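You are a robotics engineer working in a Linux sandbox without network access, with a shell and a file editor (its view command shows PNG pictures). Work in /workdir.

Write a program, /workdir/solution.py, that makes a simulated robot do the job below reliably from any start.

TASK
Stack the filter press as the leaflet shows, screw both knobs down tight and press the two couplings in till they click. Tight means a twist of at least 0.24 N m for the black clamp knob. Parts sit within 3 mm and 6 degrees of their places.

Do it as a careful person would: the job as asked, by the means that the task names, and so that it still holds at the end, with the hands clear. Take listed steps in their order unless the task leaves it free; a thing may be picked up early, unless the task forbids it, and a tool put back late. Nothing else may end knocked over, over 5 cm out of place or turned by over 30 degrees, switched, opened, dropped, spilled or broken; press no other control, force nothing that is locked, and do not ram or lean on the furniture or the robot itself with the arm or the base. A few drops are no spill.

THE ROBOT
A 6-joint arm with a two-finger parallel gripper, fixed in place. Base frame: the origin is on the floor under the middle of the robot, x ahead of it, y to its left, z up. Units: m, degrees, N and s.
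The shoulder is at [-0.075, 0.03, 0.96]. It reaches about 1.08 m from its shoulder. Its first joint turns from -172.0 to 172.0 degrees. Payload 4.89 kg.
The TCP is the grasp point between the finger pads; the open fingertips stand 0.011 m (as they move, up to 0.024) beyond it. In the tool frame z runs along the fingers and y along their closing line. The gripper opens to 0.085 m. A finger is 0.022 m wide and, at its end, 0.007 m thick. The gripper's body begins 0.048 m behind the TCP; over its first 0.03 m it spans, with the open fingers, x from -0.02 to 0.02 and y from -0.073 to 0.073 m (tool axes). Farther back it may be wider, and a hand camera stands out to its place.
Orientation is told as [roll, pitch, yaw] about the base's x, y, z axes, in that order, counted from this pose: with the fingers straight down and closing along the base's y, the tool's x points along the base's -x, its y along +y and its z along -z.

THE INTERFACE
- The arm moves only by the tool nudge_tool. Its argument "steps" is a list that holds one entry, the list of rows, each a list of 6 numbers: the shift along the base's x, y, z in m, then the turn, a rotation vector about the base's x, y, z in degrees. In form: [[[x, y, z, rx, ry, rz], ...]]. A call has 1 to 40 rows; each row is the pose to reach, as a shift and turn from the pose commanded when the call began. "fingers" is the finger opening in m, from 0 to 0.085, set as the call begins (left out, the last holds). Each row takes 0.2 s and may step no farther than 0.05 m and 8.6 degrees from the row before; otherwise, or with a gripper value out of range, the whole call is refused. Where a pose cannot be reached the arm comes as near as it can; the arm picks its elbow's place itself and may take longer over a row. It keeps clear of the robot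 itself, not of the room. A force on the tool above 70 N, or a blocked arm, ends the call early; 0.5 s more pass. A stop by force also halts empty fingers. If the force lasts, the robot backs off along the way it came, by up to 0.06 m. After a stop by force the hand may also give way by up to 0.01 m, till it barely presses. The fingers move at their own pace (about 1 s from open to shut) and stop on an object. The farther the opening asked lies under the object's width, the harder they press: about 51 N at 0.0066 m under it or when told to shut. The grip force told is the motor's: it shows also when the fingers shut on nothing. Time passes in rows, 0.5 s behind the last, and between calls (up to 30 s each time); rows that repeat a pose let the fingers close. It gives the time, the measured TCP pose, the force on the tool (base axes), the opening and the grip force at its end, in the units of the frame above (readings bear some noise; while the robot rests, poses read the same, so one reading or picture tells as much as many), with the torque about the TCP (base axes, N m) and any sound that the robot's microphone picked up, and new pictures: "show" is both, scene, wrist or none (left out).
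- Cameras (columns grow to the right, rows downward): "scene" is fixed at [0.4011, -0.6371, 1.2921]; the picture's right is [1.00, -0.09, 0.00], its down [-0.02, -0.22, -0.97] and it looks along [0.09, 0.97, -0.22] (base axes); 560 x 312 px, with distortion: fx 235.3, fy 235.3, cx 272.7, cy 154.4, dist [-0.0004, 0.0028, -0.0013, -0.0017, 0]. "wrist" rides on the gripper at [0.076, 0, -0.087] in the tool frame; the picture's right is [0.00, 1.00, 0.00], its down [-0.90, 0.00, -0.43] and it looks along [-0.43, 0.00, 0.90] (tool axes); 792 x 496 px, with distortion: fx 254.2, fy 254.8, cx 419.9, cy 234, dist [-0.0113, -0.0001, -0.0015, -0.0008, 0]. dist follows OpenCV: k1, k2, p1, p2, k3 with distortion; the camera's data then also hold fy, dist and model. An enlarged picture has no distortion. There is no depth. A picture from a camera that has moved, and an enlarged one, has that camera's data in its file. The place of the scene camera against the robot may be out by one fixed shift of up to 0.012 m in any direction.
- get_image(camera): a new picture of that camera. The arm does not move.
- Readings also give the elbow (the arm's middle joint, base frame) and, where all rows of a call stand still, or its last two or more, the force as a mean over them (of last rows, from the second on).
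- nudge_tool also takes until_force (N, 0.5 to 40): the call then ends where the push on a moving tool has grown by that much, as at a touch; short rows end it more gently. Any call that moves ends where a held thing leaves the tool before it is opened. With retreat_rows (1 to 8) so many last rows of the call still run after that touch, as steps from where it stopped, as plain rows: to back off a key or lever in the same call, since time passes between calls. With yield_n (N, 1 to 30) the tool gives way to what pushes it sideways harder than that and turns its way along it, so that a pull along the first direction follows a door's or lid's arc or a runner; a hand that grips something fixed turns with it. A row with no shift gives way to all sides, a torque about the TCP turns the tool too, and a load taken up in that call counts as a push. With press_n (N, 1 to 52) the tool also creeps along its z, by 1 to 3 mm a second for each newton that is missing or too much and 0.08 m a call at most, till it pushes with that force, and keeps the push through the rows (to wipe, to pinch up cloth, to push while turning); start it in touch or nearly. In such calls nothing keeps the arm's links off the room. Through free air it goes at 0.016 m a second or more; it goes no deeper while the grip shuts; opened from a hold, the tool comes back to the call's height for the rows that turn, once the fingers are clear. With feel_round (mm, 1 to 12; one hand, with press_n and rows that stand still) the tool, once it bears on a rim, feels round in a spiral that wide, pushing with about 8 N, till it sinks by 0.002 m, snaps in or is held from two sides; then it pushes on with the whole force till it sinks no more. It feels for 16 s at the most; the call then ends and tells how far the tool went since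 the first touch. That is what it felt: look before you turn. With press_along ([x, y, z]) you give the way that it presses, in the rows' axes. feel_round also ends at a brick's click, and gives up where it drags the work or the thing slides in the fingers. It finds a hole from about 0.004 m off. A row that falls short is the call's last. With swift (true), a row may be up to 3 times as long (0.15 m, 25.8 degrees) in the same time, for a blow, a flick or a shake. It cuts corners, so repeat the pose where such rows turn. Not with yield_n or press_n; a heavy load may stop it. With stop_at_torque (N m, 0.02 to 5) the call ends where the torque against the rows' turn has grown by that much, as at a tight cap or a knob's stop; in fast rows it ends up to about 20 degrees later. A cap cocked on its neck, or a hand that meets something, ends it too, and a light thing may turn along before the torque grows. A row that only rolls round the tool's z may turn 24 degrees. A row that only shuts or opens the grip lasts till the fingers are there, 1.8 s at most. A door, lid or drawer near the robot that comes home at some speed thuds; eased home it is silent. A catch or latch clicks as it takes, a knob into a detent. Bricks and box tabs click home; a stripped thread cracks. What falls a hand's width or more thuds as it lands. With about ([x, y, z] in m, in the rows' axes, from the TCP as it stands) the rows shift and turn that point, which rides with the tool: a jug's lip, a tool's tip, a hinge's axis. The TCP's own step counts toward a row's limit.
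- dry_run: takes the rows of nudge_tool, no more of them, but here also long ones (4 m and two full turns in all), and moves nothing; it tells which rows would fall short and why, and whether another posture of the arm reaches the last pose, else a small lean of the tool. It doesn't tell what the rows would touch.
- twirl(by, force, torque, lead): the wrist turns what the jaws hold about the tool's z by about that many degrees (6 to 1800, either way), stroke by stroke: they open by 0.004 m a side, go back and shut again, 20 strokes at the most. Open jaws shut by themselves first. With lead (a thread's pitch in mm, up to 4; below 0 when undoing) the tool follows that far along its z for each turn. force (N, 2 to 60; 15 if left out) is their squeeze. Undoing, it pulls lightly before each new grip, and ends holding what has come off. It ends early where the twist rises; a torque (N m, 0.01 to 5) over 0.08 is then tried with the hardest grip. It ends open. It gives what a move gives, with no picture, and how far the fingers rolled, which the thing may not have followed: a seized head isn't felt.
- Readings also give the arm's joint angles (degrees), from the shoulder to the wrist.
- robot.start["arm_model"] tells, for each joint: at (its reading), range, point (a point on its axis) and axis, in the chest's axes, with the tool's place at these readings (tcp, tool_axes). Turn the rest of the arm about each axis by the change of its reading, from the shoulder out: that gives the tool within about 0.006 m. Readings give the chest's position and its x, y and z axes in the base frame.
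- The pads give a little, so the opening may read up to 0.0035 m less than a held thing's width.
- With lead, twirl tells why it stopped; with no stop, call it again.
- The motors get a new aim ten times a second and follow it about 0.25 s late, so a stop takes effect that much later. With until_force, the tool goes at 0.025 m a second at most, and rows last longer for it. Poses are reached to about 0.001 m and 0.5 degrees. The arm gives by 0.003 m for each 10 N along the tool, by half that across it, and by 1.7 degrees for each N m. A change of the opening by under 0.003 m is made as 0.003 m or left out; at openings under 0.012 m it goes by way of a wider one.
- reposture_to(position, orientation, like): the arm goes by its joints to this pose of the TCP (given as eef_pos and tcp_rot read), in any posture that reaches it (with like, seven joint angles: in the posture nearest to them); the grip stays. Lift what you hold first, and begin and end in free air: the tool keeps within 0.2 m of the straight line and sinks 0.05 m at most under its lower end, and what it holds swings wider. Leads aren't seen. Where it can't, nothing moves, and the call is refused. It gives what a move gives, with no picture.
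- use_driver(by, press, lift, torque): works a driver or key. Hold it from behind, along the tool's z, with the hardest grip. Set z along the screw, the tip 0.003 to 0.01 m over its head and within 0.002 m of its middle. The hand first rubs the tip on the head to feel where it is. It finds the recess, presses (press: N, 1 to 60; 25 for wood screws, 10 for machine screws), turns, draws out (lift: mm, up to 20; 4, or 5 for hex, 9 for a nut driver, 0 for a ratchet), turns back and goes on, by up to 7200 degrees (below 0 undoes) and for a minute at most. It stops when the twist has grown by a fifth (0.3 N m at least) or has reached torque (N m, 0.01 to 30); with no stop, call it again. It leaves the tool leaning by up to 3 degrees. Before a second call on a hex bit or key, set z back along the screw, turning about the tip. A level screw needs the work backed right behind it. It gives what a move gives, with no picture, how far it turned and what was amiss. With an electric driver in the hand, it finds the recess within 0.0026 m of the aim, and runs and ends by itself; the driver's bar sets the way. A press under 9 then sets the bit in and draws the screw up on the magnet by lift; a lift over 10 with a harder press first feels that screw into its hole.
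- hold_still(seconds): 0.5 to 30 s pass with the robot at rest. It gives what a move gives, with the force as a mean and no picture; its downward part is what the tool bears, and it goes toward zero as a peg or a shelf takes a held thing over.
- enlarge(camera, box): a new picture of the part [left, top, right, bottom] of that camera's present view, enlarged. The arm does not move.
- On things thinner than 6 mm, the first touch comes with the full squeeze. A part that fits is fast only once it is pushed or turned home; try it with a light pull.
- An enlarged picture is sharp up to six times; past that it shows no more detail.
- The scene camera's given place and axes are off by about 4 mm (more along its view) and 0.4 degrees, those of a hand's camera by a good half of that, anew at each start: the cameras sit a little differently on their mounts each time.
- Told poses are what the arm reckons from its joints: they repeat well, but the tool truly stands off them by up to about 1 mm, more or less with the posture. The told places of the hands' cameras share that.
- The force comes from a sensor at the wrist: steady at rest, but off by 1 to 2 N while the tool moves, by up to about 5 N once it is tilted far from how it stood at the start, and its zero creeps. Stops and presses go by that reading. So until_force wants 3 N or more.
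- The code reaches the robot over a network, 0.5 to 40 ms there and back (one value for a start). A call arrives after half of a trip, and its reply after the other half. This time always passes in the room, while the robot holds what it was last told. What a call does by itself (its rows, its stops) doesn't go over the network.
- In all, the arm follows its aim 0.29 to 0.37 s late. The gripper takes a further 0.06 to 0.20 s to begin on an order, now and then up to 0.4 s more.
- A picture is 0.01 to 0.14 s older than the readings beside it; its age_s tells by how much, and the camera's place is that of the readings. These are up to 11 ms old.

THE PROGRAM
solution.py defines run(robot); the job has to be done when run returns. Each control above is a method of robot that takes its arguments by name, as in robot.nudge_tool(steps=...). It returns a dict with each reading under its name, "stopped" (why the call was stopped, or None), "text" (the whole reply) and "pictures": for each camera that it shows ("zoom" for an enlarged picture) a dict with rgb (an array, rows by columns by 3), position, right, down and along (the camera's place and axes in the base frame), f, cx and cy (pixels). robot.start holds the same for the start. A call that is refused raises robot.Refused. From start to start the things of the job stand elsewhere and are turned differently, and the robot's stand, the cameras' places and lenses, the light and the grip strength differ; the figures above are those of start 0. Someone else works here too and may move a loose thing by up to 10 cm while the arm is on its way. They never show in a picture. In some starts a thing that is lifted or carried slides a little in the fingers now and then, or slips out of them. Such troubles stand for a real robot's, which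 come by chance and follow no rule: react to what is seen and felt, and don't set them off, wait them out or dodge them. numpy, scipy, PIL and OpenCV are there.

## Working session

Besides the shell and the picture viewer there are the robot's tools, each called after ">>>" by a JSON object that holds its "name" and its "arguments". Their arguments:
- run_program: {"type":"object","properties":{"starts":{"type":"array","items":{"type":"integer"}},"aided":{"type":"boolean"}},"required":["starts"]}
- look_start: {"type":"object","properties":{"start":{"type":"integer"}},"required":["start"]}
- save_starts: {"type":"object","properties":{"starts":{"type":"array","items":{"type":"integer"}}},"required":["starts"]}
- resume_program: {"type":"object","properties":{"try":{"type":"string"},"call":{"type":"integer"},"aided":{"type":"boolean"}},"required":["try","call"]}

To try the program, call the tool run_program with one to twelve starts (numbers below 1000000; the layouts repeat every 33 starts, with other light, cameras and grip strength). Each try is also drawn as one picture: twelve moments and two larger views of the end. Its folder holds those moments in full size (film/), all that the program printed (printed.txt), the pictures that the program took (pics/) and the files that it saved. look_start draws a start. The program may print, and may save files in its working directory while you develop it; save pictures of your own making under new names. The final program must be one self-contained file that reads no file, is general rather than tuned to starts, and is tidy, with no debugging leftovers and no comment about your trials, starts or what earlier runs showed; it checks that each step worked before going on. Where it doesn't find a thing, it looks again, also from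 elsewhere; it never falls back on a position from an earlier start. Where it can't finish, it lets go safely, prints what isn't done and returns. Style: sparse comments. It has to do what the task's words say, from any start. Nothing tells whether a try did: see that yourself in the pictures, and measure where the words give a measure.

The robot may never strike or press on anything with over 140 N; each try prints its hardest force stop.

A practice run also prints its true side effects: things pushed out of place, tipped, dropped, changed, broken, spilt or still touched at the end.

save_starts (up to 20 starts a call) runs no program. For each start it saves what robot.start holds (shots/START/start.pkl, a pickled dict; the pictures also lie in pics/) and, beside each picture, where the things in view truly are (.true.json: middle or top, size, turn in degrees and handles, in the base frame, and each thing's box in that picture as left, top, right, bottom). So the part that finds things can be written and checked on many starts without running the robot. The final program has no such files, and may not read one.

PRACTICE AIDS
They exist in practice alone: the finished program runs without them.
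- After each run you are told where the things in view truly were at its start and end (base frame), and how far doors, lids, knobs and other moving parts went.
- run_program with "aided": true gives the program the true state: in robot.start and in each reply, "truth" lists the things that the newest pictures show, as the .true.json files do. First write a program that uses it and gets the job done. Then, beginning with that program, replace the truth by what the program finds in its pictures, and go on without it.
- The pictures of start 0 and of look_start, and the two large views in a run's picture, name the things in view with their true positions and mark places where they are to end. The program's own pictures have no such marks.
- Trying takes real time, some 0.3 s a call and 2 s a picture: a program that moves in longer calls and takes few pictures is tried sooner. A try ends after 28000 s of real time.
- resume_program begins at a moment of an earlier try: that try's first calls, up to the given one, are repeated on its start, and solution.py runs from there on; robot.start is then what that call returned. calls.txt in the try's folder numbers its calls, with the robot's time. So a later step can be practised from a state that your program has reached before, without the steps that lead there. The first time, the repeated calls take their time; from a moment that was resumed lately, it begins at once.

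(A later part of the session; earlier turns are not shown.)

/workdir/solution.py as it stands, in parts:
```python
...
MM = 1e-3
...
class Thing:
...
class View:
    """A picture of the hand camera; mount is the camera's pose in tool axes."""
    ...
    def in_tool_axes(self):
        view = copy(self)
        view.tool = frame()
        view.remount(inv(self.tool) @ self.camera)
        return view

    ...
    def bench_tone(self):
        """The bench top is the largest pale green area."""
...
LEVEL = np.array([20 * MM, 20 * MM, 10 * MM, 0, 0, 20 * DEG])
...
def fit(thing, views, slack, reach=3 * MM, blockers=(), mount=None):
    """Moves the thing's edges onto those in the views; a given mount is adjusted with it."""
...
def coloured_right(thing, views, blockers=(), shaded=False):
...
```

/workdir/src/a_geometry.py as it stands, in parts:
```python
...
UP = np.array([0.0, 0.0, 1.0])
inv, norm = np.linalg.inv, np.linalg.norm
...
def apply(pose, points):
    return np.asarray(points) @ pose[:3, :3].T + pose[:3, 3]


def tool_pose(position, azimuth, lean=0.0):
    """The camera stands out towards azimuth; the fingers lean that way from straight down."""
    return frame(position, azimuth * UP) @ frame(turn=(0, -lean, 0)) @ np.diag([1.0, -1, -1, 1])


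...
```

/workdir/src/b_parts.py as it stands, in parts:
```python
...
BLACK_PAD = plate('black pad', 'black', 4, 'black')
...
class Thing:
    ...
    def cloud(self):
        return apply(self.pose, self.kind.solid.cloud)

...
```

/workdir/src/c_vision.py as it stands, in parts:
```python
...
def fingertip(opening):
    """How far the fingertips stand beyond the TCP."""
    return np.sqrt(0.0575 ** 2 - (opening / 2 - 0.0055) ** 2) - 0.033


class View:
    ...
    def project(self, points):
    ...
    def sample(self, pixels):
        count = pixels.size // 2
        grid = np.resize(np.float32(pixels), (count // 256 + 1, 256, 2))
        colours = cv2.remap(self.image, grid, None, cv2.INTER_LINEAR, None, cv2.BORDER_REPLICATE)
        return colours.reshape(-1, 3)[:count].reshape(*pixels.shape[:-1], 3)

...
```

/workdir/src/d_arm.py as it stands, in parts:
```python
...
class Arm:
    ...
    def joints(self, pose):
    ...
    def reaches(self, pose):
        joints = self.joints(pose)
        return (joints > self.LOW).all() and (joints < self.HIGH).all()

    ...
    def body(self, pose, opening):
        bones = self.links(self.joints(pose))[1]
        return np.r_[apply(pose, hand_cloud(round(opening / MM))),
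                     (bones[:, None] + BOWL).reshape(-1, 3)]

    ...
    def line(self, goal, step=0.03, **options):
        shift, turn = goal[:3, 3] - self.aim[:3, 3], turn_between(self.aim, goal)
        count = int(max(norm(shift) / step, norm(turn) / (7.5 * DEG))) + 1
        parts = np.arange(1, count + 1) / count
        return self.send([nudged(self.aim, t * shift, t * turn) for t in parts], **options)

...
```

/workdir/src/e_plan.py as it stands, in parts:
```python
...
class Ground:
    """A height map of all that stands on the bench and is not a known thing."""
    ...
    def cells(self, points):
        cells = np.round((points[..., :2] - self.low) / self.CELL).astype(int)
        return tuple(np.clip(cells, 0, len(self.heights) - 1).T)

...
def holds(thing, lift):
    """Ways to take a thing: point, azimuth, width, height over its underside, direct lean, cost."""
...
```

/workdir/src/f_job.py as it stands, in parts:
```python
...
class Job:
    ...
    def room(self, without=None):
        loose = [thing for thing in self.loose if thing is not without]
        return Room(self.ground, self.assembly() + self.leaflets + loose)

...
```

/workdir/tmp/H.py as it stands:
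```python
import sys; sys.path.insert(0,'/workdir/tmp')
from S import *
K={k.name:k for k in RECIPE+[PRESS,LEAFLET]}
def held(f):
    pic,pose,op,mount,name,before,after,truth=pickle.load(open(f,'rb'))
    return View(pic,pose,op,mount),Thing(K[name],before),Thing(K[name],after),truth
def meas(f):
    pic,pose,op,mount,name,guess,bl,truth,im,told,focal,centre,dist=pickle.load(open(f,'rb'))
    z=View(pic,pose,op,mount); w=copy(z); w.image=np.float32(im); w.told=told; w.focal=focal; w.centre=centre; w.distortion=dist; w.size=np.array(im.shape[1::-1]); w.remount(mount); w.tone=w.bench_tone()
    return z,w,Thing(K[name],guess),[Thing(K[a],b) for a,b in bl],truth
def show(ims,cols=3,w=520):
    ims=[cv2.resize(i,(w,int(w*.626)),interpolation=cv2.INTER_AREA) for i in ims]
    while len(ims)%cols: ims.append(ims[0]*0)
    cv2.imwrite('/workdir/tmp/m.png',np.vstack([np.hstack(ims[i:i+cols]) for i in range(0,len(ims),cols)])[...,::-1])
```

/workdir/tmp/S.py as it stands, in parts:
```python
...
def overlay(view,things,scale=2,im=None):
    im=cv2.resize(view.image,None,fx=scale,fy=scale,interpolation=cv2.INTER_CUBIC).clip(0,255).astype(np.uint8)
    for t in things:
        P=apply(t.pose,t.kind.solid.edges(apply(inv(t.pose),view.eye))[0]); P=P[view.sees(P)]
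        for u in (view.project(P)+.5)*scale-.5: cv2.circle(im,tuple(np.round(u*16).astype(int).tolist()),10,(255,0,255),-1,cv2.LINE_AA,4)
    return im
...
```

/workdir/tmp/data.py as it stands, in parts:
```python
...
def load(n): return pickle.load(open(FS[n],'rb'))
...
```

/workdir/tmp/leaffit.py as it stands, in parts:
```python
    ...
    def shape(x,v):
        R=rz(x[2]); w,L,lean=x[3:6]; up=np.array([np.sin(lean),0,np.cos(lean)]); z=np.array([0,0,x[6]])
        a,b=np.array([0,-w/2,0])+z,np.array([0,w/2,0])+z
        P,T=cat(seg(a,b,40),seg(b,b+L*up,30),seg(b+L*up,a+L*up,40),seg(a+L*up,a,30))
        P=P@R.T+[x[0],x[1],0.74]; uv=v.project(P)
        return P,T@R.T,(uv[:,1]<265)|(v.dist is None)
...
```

```bash
cd /workdir; sed -n '/fit_next 12/,$p' runs/022_start8/log.txt | cut -c1-170 | grep -v "lower short 0.0\|insert $\|twirl" | head -60; echo; grep -B4 -A7 TROUBLE runs/022_start26/log.txt | cut -c1-190
```

```text
--- #363 fit_next 12 knob
#367   measure knob q0.82 d=[ 0.98 -0.02  0.  ] r=[0.   0.   0.14] err [ 0.7  -0.35 -0.05]
#374 t555 s12 measure_held knob q0.78 d=[ 0.27 -0.37 -0.2 ] r=[-0.12 -1.09  0.13] err [ 0.08 -0.07 -0.15]
#374 t555 s12 pick_up knob direct=True opening=0.0348 F=30.7 lean=0
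#378 t562 s12 measure_held knob q0.72 d=[-0.35 -0.1   0.55] r=[-0.07  0.91  0.08] err [ 0.69 -0.01 -0.38]
      #381 nudge_tool stop=stopped in row 4: the force on the tool changed by as much as was aske [] z=0.9215 F=[-0.6, -0.1, 0.5] open=0.0348 
#381 t566 s12 lower short 3.9 F=[-0.6 -0.1  0.5] d=[ 0.13 -0.03  3.86] r=[ 0.05  0.07 -0.1 ]
#384 t738 s12 tighten 
#388   measure press q0.71 d=[0.41 0.06 0.  ] r=[0.   0.   0.13] 
#389   measure knob q0.90 d=[-0.38 -0.82  1.19] r=[  0.     0.   -12.76] err [ 0.28 -1.39  1.14]
#389 t742 s12 is_seated True
--- #389 fit_next 13 knob
#393   measure knob q0.76 d=[ 1.   -0.04  0.  ] r=[0.   0.   0.28] err [ 0.32 -0.95 -0.05]
#400 t758 s13 measure_held knob q0.76 d=[-0.45  0.25  0.08] r=[ 0.14 -0.2  -0.17] err [ 0.18 -0.47 -0.33]
#400 t758 s13 pick_up knob direct=True opening=0.0348 F=30.0 lean=0
#404 t764 s13 measure_held knob q0.70 d=[-0.11 -0.04  0.09] r=[ 0.03  0.02 -0.06] err [ 1.06 -0.37 -1.12]
      #407 nudge_tool stop=stopped in row 4: the force on the tool changed by as much as was aske [] z=0.9224 F=[-0.3, -0.4, 0.4] open=0.0348 
#407 t768 s13 lower short 3.9 F=[-0.3 -0.4  0.4] d=[0.15 0.11 3.93] r=[ 0.08 -0.04  0.07]
#410 t941 s13 tighten 
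#414   measure press q0.70 d=[-0.89 -0.04  0.  ] r=[0.   0.   0.22] 
#415   measure knob q0.89 d=[ 0.07 -0.46  0.18] r=[0.   0.   6.34] err [-0.37 -0.57  0.13]
#415 t945 s13 is_seated True
--- #415 fit_next 14 green coupling
#419   measure green coupling q0.69 d=[-0.13  0.43  0.  ] r=[-0.   -0.   -0.19] err [-0.23 -0.02 -0.11]
#426 t962 s14 measure_held green coupling q0.68 d=[-3.83 -0.02  5.13] r=[-0.02 -2.82  0.33] err [ 0.5  -2.85 -4.61]
#426 t962 s14 pick_up green coupling direct=False opening=0.0163 F=25.8 lean=0
#429 t964 s14 measure_held green coupling q0.70 d=[-0.29 -0.6   0.5 ] r=[ 0.03 -0.4  -0.72] err [ 0.17 -3.63 -4.85]
#432 t969 s14 put_down 
#436   measure green coupling NONE
TROUBLE the green coupling is not where it was
--- #436 recover 14 green coupling
#452 t1001 s14 survey cpu 10 leaflets [0.98] loose 2/2 gre0.74 red0.73
#456   measure press q0.76 d=[-0.02 -0.47  0.  ] r=[0.  0.  0.2] 
#457   measure green coupling NONE
#457 t1017 s14 is_seated False
--- #457 fit_next 14 green coupling
#461   measure green coupling q0.72 d=[ 0.46 -0.65  0.  ] r=[ 0.    0.   -0.43] err [-0.27 -0.38 -1.11]
#468 t1035 s14 measure_held green coupling q0.73 d=[-0.12 -0.08  0.04] r=[-0.04 -0.15  0.06] err [-0.37 -0.45 -0.86]
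#468 t1035 s14 pick_up green coupling direct=True opening=0.0163 F=25.4 lean=45
#472 t1044 s14 measure_held green coupling q0.80 d=[0.06 0.   0.21] r=[-0.05  0.94  0.1 ] err [ 0.32  0.25 -0.45]
#475   measure press q0.80 d=[-0.18  0.03  0.  ] r=[0.   0.   0.03] 
#475 t1050 s14 find_seat 
#478 t1055 s14 measure_held green coupling q0.77 d=[-0.09  0.01 -0.12] r=[-0.01 -0.93  0.  ] err [ 0.55 -0.16  0.31]
      #481 nudge_tool stop=stopped in row 4: the force on the tool changed by as much as was aske [] z=0.8045 F=[0.6, 3.8, 2.4] open=0.0163 
#481 t1059 s14 lower short 5.4 F=[0.6 3.8 2.4] d=[0.01 0.41 5.43] r=[-0.06 -0.28  0.01]
#484   measure press q0.79 d=[-0.19 -0.08  0.  ] r=[ 0.    0.   -0.05] 
#484 t1064 s14 find_seat 
#487 t1070 s14 measure_held green coupling q0.76 d=[-0.12  0.01 -0.01] r=[-0.   -0.6  -0.01] err [ 0.19 -0.37  0.23]
      #490 nudge_tool stop=stopped in row 4: the force on the tool changed by as much as was aske [] z=0.8043 F=[0.2, 3.7, 2.9] open=0.0163 
#490 t1074 s14 lower short 5.1 F=[0.2 3.7 2.9] d=[0.04 0.24 5.14] r=[ 0.29 -0.35 -0.13]
#495   measure green coupling q0.66 d=[2.16 1.87 1.5 ] r=[ 0.    0.   -1.24] err [ 2.63  1.72 -1.05]
      #499 nudge_tool stop=stopped in row 5: the force on the tool changed by as much as was aske [] z=0.8391 F=[-0.2, 0.7, 2.6] open=0.0 
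#499 t1088 s14 lower short 12.9 F=[-0.2  0.7  2.6] d=[ 0.47 -0.02 12.91] r=[0.   0.   0.11]
      #516 nudge_tool stop=None ['heard: snap'] z=0.8295 F=[-7.7, -4.8, 49.7] open=0.0 
#517 t1115 s14 click_in 
#521   measure press q0.77 d=[0.4  0.18 0.  ] r=[ 0.    0.   -0.31] 
#522   measure green coupling NONE
#522 t1120 s14 is_seated False
TROUBLE the green coupling is not seated
--- #522 recover 14 green coupling

#126 t226 s3 lower short 0.0 F=[-0.3 -0.5  0.5] d=[-0.36 -0.35 -0.42] r=[-0.33 -0.13  0.2 ]
#130 t230 s3 measure_held blue plate q0.92 d=[ 0.14  0.   -0.16] r=[-0.16 -0.2   0.11] err [-0.13 -0.51 -0.13]
#130 t230 s3 pick_up blue plate direct=True opening=0.056 F=26.0 lean=0
      #131 nudge_tool stop=stopped in row 8: the held thing left the tool; the commanded pose is  [] z=0.8113 F=[0.1, 0.0, -0.1] open=0.0512 
TROUBLE stopped in row 8: the held thing left the tool; the commanded pose is now the measured one
--- #131 recover 3 blue plate
#147 t261 s3 survey cpu 26 leaflets [0.88] loose 13/13 blu0.86 blu0.77 bla0.69 yel0.96 yel0.84 bro0.76 hea0.85 sle0.71 sle0.69 kno0.81 kno0.74 gre0.75 red0.73
#151   measure press q0.81 d=[ 0.64 -1.06  0.  ] r=[ 0.    0.   -0.33] 
#152   measure blue plate NONE
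#152 t293 s3 is_seated False
--- #152 fit_next 3 blue plate
#156   measure blue plate NONE
TROUBLE the blue plate is not where it was
--- #156 recover 3 blue plate
#171 t326 s3 survey cpu 22 leaflets [0.97] loose 13/13 blu0.89 blu0.85 bla0.70 yel0.95 yel0.84 bro0.86 hea0.89 sle0.81 sle0.78 kno0.84 kno0.84 gre0.79 red0.82
#175   measure press q0.84 d=[ 0.59 -0.66  0.  ] r=[ 0.    0.   -0.25] 
#176   measure blue plate NONE
#176 t354 s3 is_seated False
--- #176 fit_next 3 blue plate
#180   measure blue plate q0.93 d=[0.74 0.91 0.43] r=[0.   0.   0.17] err [-0.9  -0.64 -0.21]
--
#204   measure black pad q0.98 d=[ 0.89 -0.43 -0.7 ] r=[0.   0.   0.27] err [ 0.01  0.07 -0.13]
#207 t401 s4 lower short 0.0 F=[-0.1 -0.1  0.4] d=[-0.22  0.12  0.28] r=[-0.01 -0.05  0.13]
#211 t405 s4 measure_held black pad q0.94 d=[-0.04  0.04 -0.57] r=[-0.43 -0.26 -0.02] err [-0.86  0.26  0.64]
#211 t405 s4 pick_up black pad direct=False opening=0.0685 F=15.5 lean=4
TROUBLE there is no free place for the black pad
--- #211 recover 4 black pad
TROUBLE the press is not where it was
end 227 443.4 409.1622579097748
```

```bash
cd /workdir; for d in runs/022_*; do tail -1 $d/log.txt; ls -l --time-style=full-iso $d/solution.py $d/log.txt $d/film.png | cut -c24-; done; cd tmp; cat > t14.py <<'E'
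from H import *
ims=[]
for f in ('8/held0426','8/held0468','8/held0478','2/held0427'):
    v,b,a,T=held(f'/workdir/runs/022_start{f}.pkl'); v=v.in_tool_axes(); v.image=255*(v.image/255)**0.7; ims.append(overlay(v,[a],1))
for f in ('8/meas0522','8/meas0436'):
    z,w,g,bl,T=meas2(f'/workdir/runs/022_start{f}.pkl'); u=fit(g,[z],LEVEL,3*MM,bl); print(u.quality,u.middle,g.middle,coloured_right(u,[w],bl,True)); ims.append(overlay(z,[u],1))
show(ims,3,640)
E
cat >> H.py <<'E'
def meas2(f):
    pic,pose,op,mount,name,guess,bl,truth,im,told,focal,centre,dist=pickle.load(open(f,'rb'))
    z=View(pic,pose,op,mount); w=copy(z); w.image=np.float32(im); w.focal=focal; w.centre=centre; w.distortion=dist; w.size=np.array(im.shape[1::-1]); w.tone=w.bench_tone()
    return z,w,Thing(K[name],guess),[Thing(K[a],b) for a,b in bl],truth
E
python3 t14.py
```

```text
end 467 1099.2 1643.375981092453
t 1344083 1970-01-01 00:00:00.000000000 +0000 runs/022_start2/film.png
t   14898 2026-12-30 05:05:01.412973565 +0000 runs/022_start2/log.txt
t   63179 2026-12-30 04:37:37.310134037 +0000 runs/022_start2/solution.py
end 227 443.4 409.1622579097748
t 1502264 1970-01-01 00:00:00.000000000 +0000 runs/022_start26/film.png
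t    5436 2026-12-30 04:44:27.176928454 +0000 runs/022_start26/log.txt
t   63179 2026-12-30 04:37:37.334494876 +0000 runs/022_start26/solution.py
end 562 1205.0 1571.0783977508545
t 1367407 1970-01-01 00:00:00.000000000 +0000 runs/022_start8/film.png
t   17461 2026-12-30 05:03:49.103496901 +0000 runs/022_start8/log.txt
t   63179 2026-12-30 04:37:37.230178012 +0000 runs/022_start8/solution.py
0.6911764705882353 [0.6525 0.4263 0.7819] [0.6526 0.4263 0.7824] False
0.3675675675675676 [0.6171 0.2482 0.7149] [0.6196 0.2465 0.7479] True
```

View /workdir/tmp/m.png

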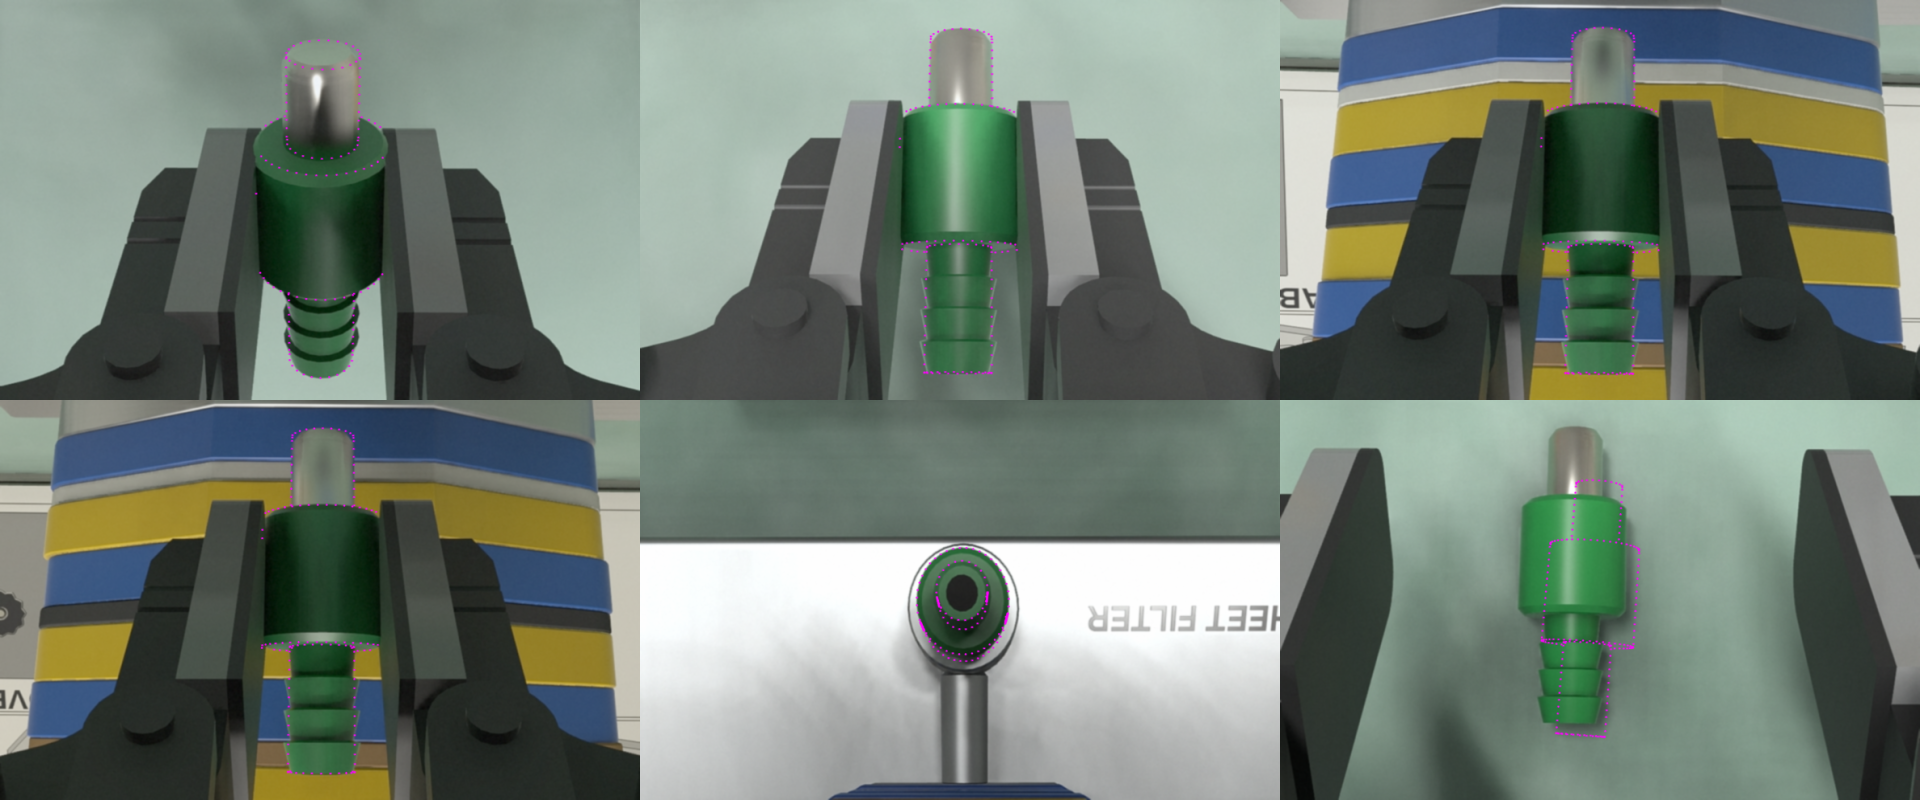

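```bash
cd /workdir/tmp; cat > t15.py <<'E'
from H import *
ims=[]
for f in ('8/held0468','2/held0417'):
    v,b,a,T=held(f'/workdir/runs/022_start{f}.pkl'); v=v.in_tool_axes()
    P=a.pose.copy(); P[[0,2],3]=b.pose[[0,2],3]
    e=apply(inv(P),v.eye); side=np.cross(UP,e); side/=norm(side)
    zz,rr=np.meshgrid(np.arange(-3,49,0.05),np.arange(-11,11,0.05)); G=(zz[...,None]*UP+rr[...,None]*side)*MM
    im=(255*(v.sample(v.project(apply(P,G)))/255)**0.7).astype(np.uint8).copy()
    for z in range(0,49,2): cv2.line(im,(int((z+3)*20),200 if z%10 else 170),(int((z+3)*20),240),(255,0,255),1)
    for r in (4,5,8.5): 
        for s in(1,-1):
            for x in range(0,1040,16): cv2.line(im,(x,int((11+s*r)*20)),(x+3,int((11+s*r)*20)),(255,255,0),1)
    ims.append(im); print(e*1e3)
L=np.vstack(ims); R=[]
v,b,a,T=held('/workdir/runs/022_start8/held0378.pkl'); v=v.in_tool_axes(); v.image=255*(v.image/255)**0.5; R.append(cv2.resize(overlay(v,[a],1),(703,440)))
z,w,g,bl,T=meas2('/workdir/runs/022_start26/meas0156.pkl'); R.append(cv2.resize(overlay(w,[g],1),(703,440))); print(g.middle,[t['centre'] for t in T if 'blue' in t['name']])
cv2.imwrite('m.png',np.hstack([L,np.vstack(R)])[...,::-1])
E
python3 t15.py; cat >> H.py <<'E'
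class R: pass
def state(f):
    d=pickle.load(open(f,'rb')); un=lambda t:t and Thing(K[t[0]],t[1],t[2]); r=R()
    T=d['aim']; rot=Rotation.from_matrix(T[:3,:3]@np.diag([-1.,1,-1])).as_euler('xyz',degrees=True)
    r.start=dict(d['start'],eef_pos=T[:3,3],tcp_rot=rot,opening=0.085,pictures={'wrist':dict(right=[1,0,0],down=[0,1,0],along=[0,0,1],position=[0,0,0])})
    j=Job(r); j.floor=d['floor']; j.arm.mount=d['mount']; j.step=d['step']; j.press=un(d['press']); j.held=un(d['held']); j.leaflets=[un(t) for t in d['leaflets']]; j.loose=[un(t) for t in d['loose']]
    g=j.ground=Ground.__new__(Ground); g.low,g.floor,h=d['ground']; g.heights=np.float32(h); return j
E
ls ../runs/022_start26/state*; cat > t16.py <<'E'
from H import *
j=state('/workdir/runs/022_start26/state0200.pkl'); t=[t for t in j.loose if t.kind is BLACK_PAD][0]; room=j.room(t); print(t.middle,j.floor)
for point,az,w,h,dl,c in holds(t,t.cloud[:,2].min()-j.floor):
    if dl is None: continue
    pose=tool_pose(np.r_[point[:2],t.cloud[:,2].min()+h+fingertip(w)],az); B=j.arm.body(pose,w+0.008); d=B[:,2]-room.layers[-1][j.ground.cells(B)]; k=d.argmin()
    print(j.arm.reaches(pose),np.degrees(j.arm.joints(pose)).round(),d[k],apply(inv(pose),B[k]),apply(inv(t.pose),B[k]),room.heights[j.ground.cells(B[k:k+1])])
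E
python3 t16.py
```

```text
[-131.5841    1.715    43.159 ]
[-134.9209    0.671    41.082 ]
[0.2994 0.6144 0.7444] [[0.389, 0.653, 0.745], [0.35, 0.524, 0.745], [0.589, 0.575, 0.781]]
../runs/022_start26/state0047.pkl
../runs/022_start26/state0071.pkl
../runs/022_start26/state0095.pkl
../runs/022_start26/state0119.pkl
../runs/022_start26/state0131.pkl
../runs/022_start26/state0152.pkl
../runs/022_start26/state0156.pkl
../runs/022_start26/state0176.pkl
../runs/022_start26/state0200.pkl
../runs/022_start26/state0211.pkl
[0.7611 0.5085 0.7566] 0.7393654005057279
True [  27.   65.   44.  109.   90. -106.] -0.024381583114363337 [-0.02   0.065 -0.022] [-0.02   -0.065   0.0329] [0.072]
True [ 27.  65.  44. 109.  90.  74.] -0.024381583114363337 [ 0.02  -0.065 -0.022] [-0.02   -0.065   0.0329] [0.072]
```

View /workdir/tmp/m.png

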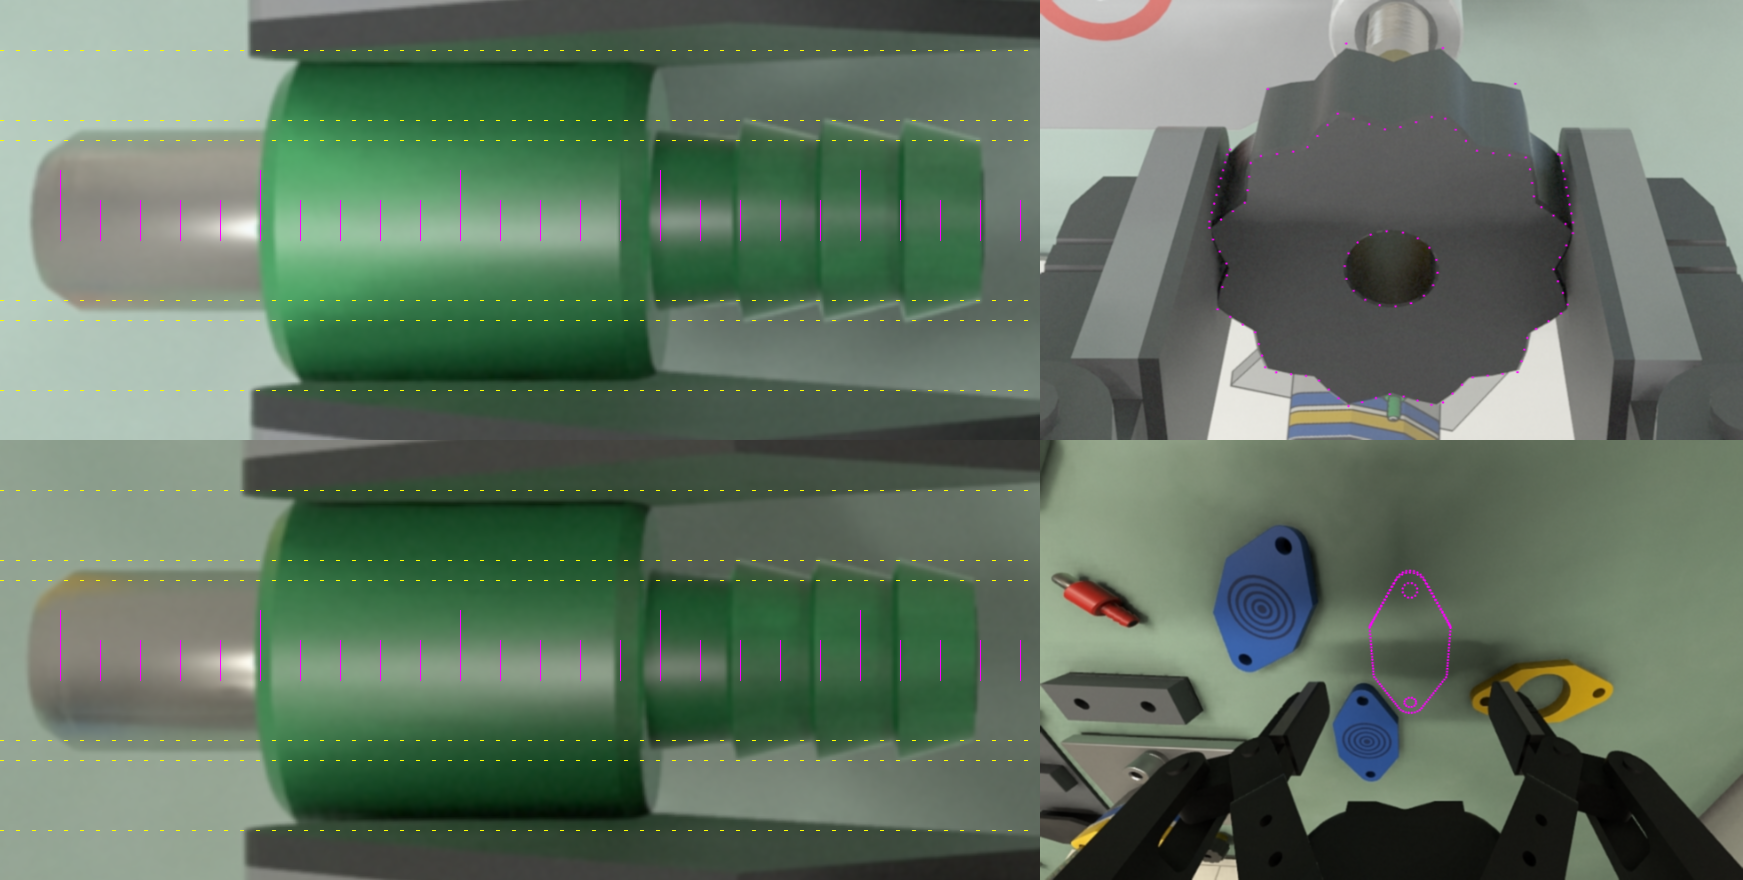

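```bash
cd /workdir; ls; cat build.sh rb.sh; wc -l src/*.py; cat src/a_geometry.py src/b_parts.py
```

```text
build.sh
lib0.py
pics
rb.sh
runs
shots
solution.py
src
start0
tmp
#!/bin/bash
# build.sh [extra file appended for practice]
cd /workdir; cat src/*.py $1 > solution.py; python3 -c "import ast;ast.parse(open('solution.py').read())"
#!/bin/bash
# rb.sh run call [first=assemble]: build for resume_program
cd /workdir; (cat tmp/dbg.py; printf "RESUME=('/workdir/runs/$1/state%04d.pkl',%s)\n" $((10#$2)) "${3:-Job.assemble}"; cat ${4:-/dev/null}) > tmp/xx.py; ./build.sh tmp/xx.py
  128 src/a_geometry.py
  131 src/b_parts.py
  245 src/c_vision.py
  172 src/d_arm.py
  199 src/e_plan.py
  355 src/f_job.py
 1230 total
"""Assembles the filter press: the stack, two sleeves, two knobs and two couplings."""
from copy import copy
from dataclasses import dataclass
from functools import lru_cache
from itertools import islice, product

import cv2
import numpy as np
from scipy import ndimage
from scipy.spatial.transform import Rotation

MM = 1e-3
DEG = np.pi / 180
UP = np.array([0.0, 0.0, 1.0])
inv, norm = np.linalg.inv, np.linalg.norm


class Trouble(Exception):
    """A step went wrong; it may be tried again."""


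# ---------------------------------------------------------------- geometry

def heading(angle):
    return np.array([np.cos(angle), np.sin(angle), 0.0])


def bearing(vector):
    return np.arctan2(vector[1], vector[0])


def wrap(angle, period=2 * np.pi):
    return (angle + period / 2) % period - period / 2


def frame(origin=(0, 0, 0), turn=(0, 0, 0)):
    pose = np.eye(4)
    pose[:3, :3] = cv2.Rodrigues(np.array(turn, float))[0]
    pose[:3, 3] = origin
    return pose


def turn_between(a, b):
    return Rotation.from_matrix(b[:3, :3] @ a[:3, :3].T).as_rotvec()


def nudged(pose, shift=(0, 0, 0), turn=(0, 0, 0)):
    """The pose shifted and turned about its own origin, in base axes."""
    return frame(pose[:3, 3] + shift, turn) @ frame(-pose[:3, 3]) @ pose


def apply(pose, points):
    return np.asarray(points) @ pose[:3, :3].T + pose[:3, 3]


def tool_pose(position, azimuth, lean=0.0):
    """The camera stands out towards azimuth; the fingers lean that way from straight down."""
    return frame(position, azimuth * UP) @ frame(turn=(0, -lean, 0)) @ np.diag([1.0, -1, -1, 1])


def circle(radius, x=0, y=0, corners=32):
    angle = np.arange(corners) * 2 * np.pi / corners
    return np.c_[x + radius * np.cos(angle), y + radius * np.sin(angle)]


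def rectangle(x0, x1, y0, y1):
    return np.array([[x0, y0], [x1, y0], [x1, y1], [x0, y1]], float)


def hull(outline):
    return outline[cv2.convexHull(np.float32(outline), returnPoints=False)[:, 0]]


def trace(outline, height, step):
    """Evenly spaced points and tangents along a closed outline."""
    sides = np.roll(outline, -1, 0) - outline
    lengths = norm(sides, axis=1)
    ends = np.cumsum(lengths)
    count = max(12, int(ends[-1] / step))
    way = (np.arange(count) + 0.5) * ends[-1] / count
    side = np.searchsorted(ends, way)
    tangents = sides[side] / lengths[side, None]
    points = outline[side] + (way - ends[side] + lengths[side])[:, None] * tangents
    return np.c_[points, np.full(count, height)], np.c_[tangents, np.zeros(count)]


class Solid:
    """Prisms (outline, bottom, top) along z with flat marks (outline, height) on them, in mm."""

    def __init__(self, prisms, marks=(), step=2.0):
        self.step = step * MM
        self.prisms, self.faces = [], []
        for outline, bottom, top in prisms:
            corners = hull(outline) * MM
            sides = np.roll(corners, -1, 0) - corners
            normals = np.c_[sides[:, 1], -sides[:, 0]] / norm(sides, axis=1)[:, None]
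            walls = np.c_[normals, np.zeros(len(sides)), -(normals * corners).sum(1)]
            self.prisms.append((corners, bottom * MM, top * MM))
            self.faces.append(np.r_[walls, [[0, 0, -1, bottom * MM], [0, 0, 1, -top * MM]]])
        rims = [(outline, z) for outline, *ends in prisms for z in ends] + list(marks)
        self.rims = [trace(outline * MM, z * MM, self.step) for outline, z in rims]
        self.cloud = np.vstack([points for points, _ in self.rims])

    def hides(self, points, eye):
        hidden = np.zeros(len(points), bool)
        for faces in self.faces:
            a = points @ faces[:, :3].T + faces[:, 3] + 0.2 * MM
            b = faces[:, :3] @ eye + faces[:, 3] + 0.2 * MM
            crossing = a / np.where(a == b, 1e-12, a - b)
            enter = np.where(a > 0, np.where(b > 0, 2, crossing), 0).max(1)
            leave = np.where((a <= 0) & (b > 0), crossing, 1).min(1)
            hidden |= enter < leave
        return hidden

    def edges(self, eye):
        """Points and tangents of the edges that show from eye."""
        pieces = list(self.rims)
        for (corners, bottom, top), faces in zip(self.prisms, self.faces):
            facing = faces[:-2, :3] @ eye + faces[:-2, 3] > 0
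            heights = np.arange(bottom + self.step / 2, top, self.step)
            upright = np.tile(UP, (len(heights), 1))
            for corner in corners[facing != np.roll(facing, 1)]:
                pieces.append((np.r_[corner, 0] + heights[:, None] * UP, upright))
        points, tangents = map(np.vstack, zip(*pieces))
        shown = ~self.hides(points, eye)
        return points[shown], tangents[shown]


# ---------------------------------------------------------------- the parts

# Bounds on log red/green, log blue/green and log green, each less that of the bench top.
COLOURS = {
    'bench': ((-0.07, -0.07, -1.2), (0.07, 0.07, 0.6)),
    'blue': ((-2.0, 0.33, -2.0), (0.15, 2.0, 1.0)),
    'yellow': ((0.08, -4.0, -1.0), (0.6, -0.55, 1.0)),
    'brown': ((0.27, -0.52, -1.0), (0.62, -0.16, 0.6)),
    'red': ((0.55, -0.3, -3.0), (4.0, 0.5, 0.5)),
    'pink': ((0.26, -0.15, -3.0), (4.0, 0.4, 1.0)),
    'green': ((-3.0, -1.5, -2.0), (-0.14, -0.14, 0.6)),
    'white': ((0.05, -0.02, -0.2), (0.25, 0.22, 2.0)),
    'steel': ((0.05, -0.02, -0.7), (0.25, 0.22, 2.0)),
    'black': ((0.06, -0.03, -4.0), (0.26, 0.22, -0.25)),
}
ROD_Y, ROD_TOP, PLATEN_TOP, SOCKET_X, SOCKET_TOP, STEM = 45, 154, 36, -60, 32, 12
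PLATE = hull(np.r_[rectangle(-20, 20, -28, 28), circle(11, ROD_Y), circle(11, -ROD_Y)])
STAR = circle(1, corners=24) * np.tile([[18.0], [15.6]], (12, 1))


@dataclass(eq=False)
class Kind:
    name: str
    form: str
    solid: Solid
    probes: list     # (colour, points) that tell it from its look-alikes
    rests: list      # ways to lie on the bench: pose, height of its outline, range of its turn
    height: float = 0.0
    width: float = 0.0


def spots(outline, z):
    return np.c_[outline, np.full(len(outline), z)] * MM


def lying(radius, length):
    pose = frame((-length / 2 * MM, 0, radius * MM), (0, 90 * DEG, 0))
    return [(frame(turn=yaw * UP) @ pose, radius * MM, 180 * DEG) for yaw in (0, np.pi)]


def plate(name, colour, height, middle=None, rings=()):
    holes = [circle(4.8, ROD_Y), circle(4.8, -ROD_Y)] + [circle(r) for r in rings]
    solid = Solid([(PLATE, 0, height)], [(hole, height) for hole in holes], 2.5)
    face = np.r_[circle(4, 31, corners=6), circle(4, -31, corners=6)]
    probes = [(colour, spots(face, height))]
    if middle:
        probes.append((middle, spots(circle(10.5, corners=8), height)))
    rests = [(frame(), height * MM, 180 * DEG)]
    return Kind(name, 'plate', solid, probes, rests, height * MM, 56 * MM)


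def coupling(name, colour):
    solid = Solid([(circle(4.5), 0, STEM), (circle(8.5), STEM, 30), (circle(4.4), 30, 46)], step=1.2)
    axis = np.outer([17, 21, 25], UP) * MM
    probes = [(colour, axis), (colour, np.outer([36, 39, 42], UP) * MM)]
    return Kind(name, 'coupling', solid, probes, lying(8.5, 42), 46 * MM, 17 * MM)


def press_solid():
    rods = [(circle(4, 0, side * ROD_Y), PLATEN_TOP, ROD_TOP) for side in (1, -1)]
    return Solid([(rectangle(-74.5, 50, -84, 84), 0, 12), (PLATE[:, ::-1], 12, PLATEN_TOP),
                  (circle(10.5, SOCKET_X), 12, SOCKET_TOP), *rods],
                 [(circle(3.85), PLATEN_TOP), (circle(5.6, SOCKET_X), SOCKET_TOP)], 3.0)


BLUE = plate('blue plate', 'blue', 10)
YELLOW = plate('yellow frame', 'yellow', 10, rings=[22])
WHITE_PAD = plate('white pad', 'white', 4, 'white')
BLACK_PAD = plate('black pad', 'black', 4, 'black')
BROWN_PAD = plate('brown pad', 'brown', 4, 'brown')
HEAD = plate('head plate', 'steel', 14, 'pink', rings=[5, 9, 12])
SLEEVE = Kind('sleeve', 'sleeve', Solid([(circle(9), 0, 22)], [(circle(5.5), 22)], 1.2),
              [('white', spots(circle(7.1, corners=8), 22))],
              [(frame(), 22 * MM, 1 * DEG)], 22 * MM, 18 * MM)
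KNOB = Kind('knob', 'knob', Solid([(circle(10), 0, 7), (STAR, 7, 21)], [(circle(4.5), 21)], 1.5),
            [('black', spots(circle(10, corners=8), 21))],
            [(frame(), 21 * MM, 30 * DEG)], 21 * MM, 35 * MM)
GREEN = coupling('green coupling', 'green')
RED = coupling('red coupling', 'red')
PRESS = Kind('press', 'press', press_solid(),
             [('steel', spots(np.r_[circle(12, -40, 60, 6), circle(12, -40, -60, 6)], 12))],
             [(frame(), 12 * MM, 180 * DEG)], width=120 * MM)
LEAFLET = Kind('leaflet', 'leaflet', Solid([(rectangle(0, 300, -210, 210), 0, 3)], step=10),
               [('steel', spots(rectangle(8, 110, -195, 195), 3))],
               [(frame((0, 0, 2 * MM), (0, -60 * DEG, 0)), 3 * MM, 120 * DEG)], width=420 * MM)

PADS = [WHITE_PAD, BLACK_PAD, BROWN_PAD]
STACK = [BLUE, WHITE_PAD, YELLOW, BLUE, BLACK_PAD, YELLOW, BLUE, BROWN_PAD, YELLOW, HEAD]
RECIPE = STACK + [SLEEVE, SLEEVE, KNOB, KNOB, GREEN, RED]


def seat_in_press(step):
    kind = RECIPE[step]
    level = PLATEN_TOP * MM + sum(part.height for part in STACK[:step])
    if kind.form == 'plate':
        return frame(level * UP, 90 * DEG * UP)
    if kind is GREEN:
        return frame(np.array([SOCKET_X, 0, SOCKET_TOP - STEM]) * MM)
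    if kind is RED:
        return frame((level - STEM * MM) * UP)
    return frame((0, (-1) ** step * ROD_Y * MM, level + SLEEVE.height * (kind is KNOB)))


@dataclass(eq=False)
class Thing:
    kind: Kind
    pose: np.ndarray
    quality: float = 0.0

    @property
    def cloud(self):
        return apply(self.pose, self.kind.solid.cloud)

    @property
    def middle(self):
        return apply(self.pose, self.kind.height / 2 * UP)

    def carried(self, pose):
        return Thing(self.kind, pose @ self.pose, self.quality)

    def same_as(self, other, tolerance):
        if norm(self.middle - other.middle) > tolerance:
            return False
        gaps = norm(self.cloud[::8, None] - other.cloud, axis=2).min(1)
        return gaps.max() < tolerance + self.kind.solid.step / 2

    def hides(self, points, eye):
        back = inv(self.pose)
        return self.kind.solid.hides(apply(back, points), apply(back, eye))
```

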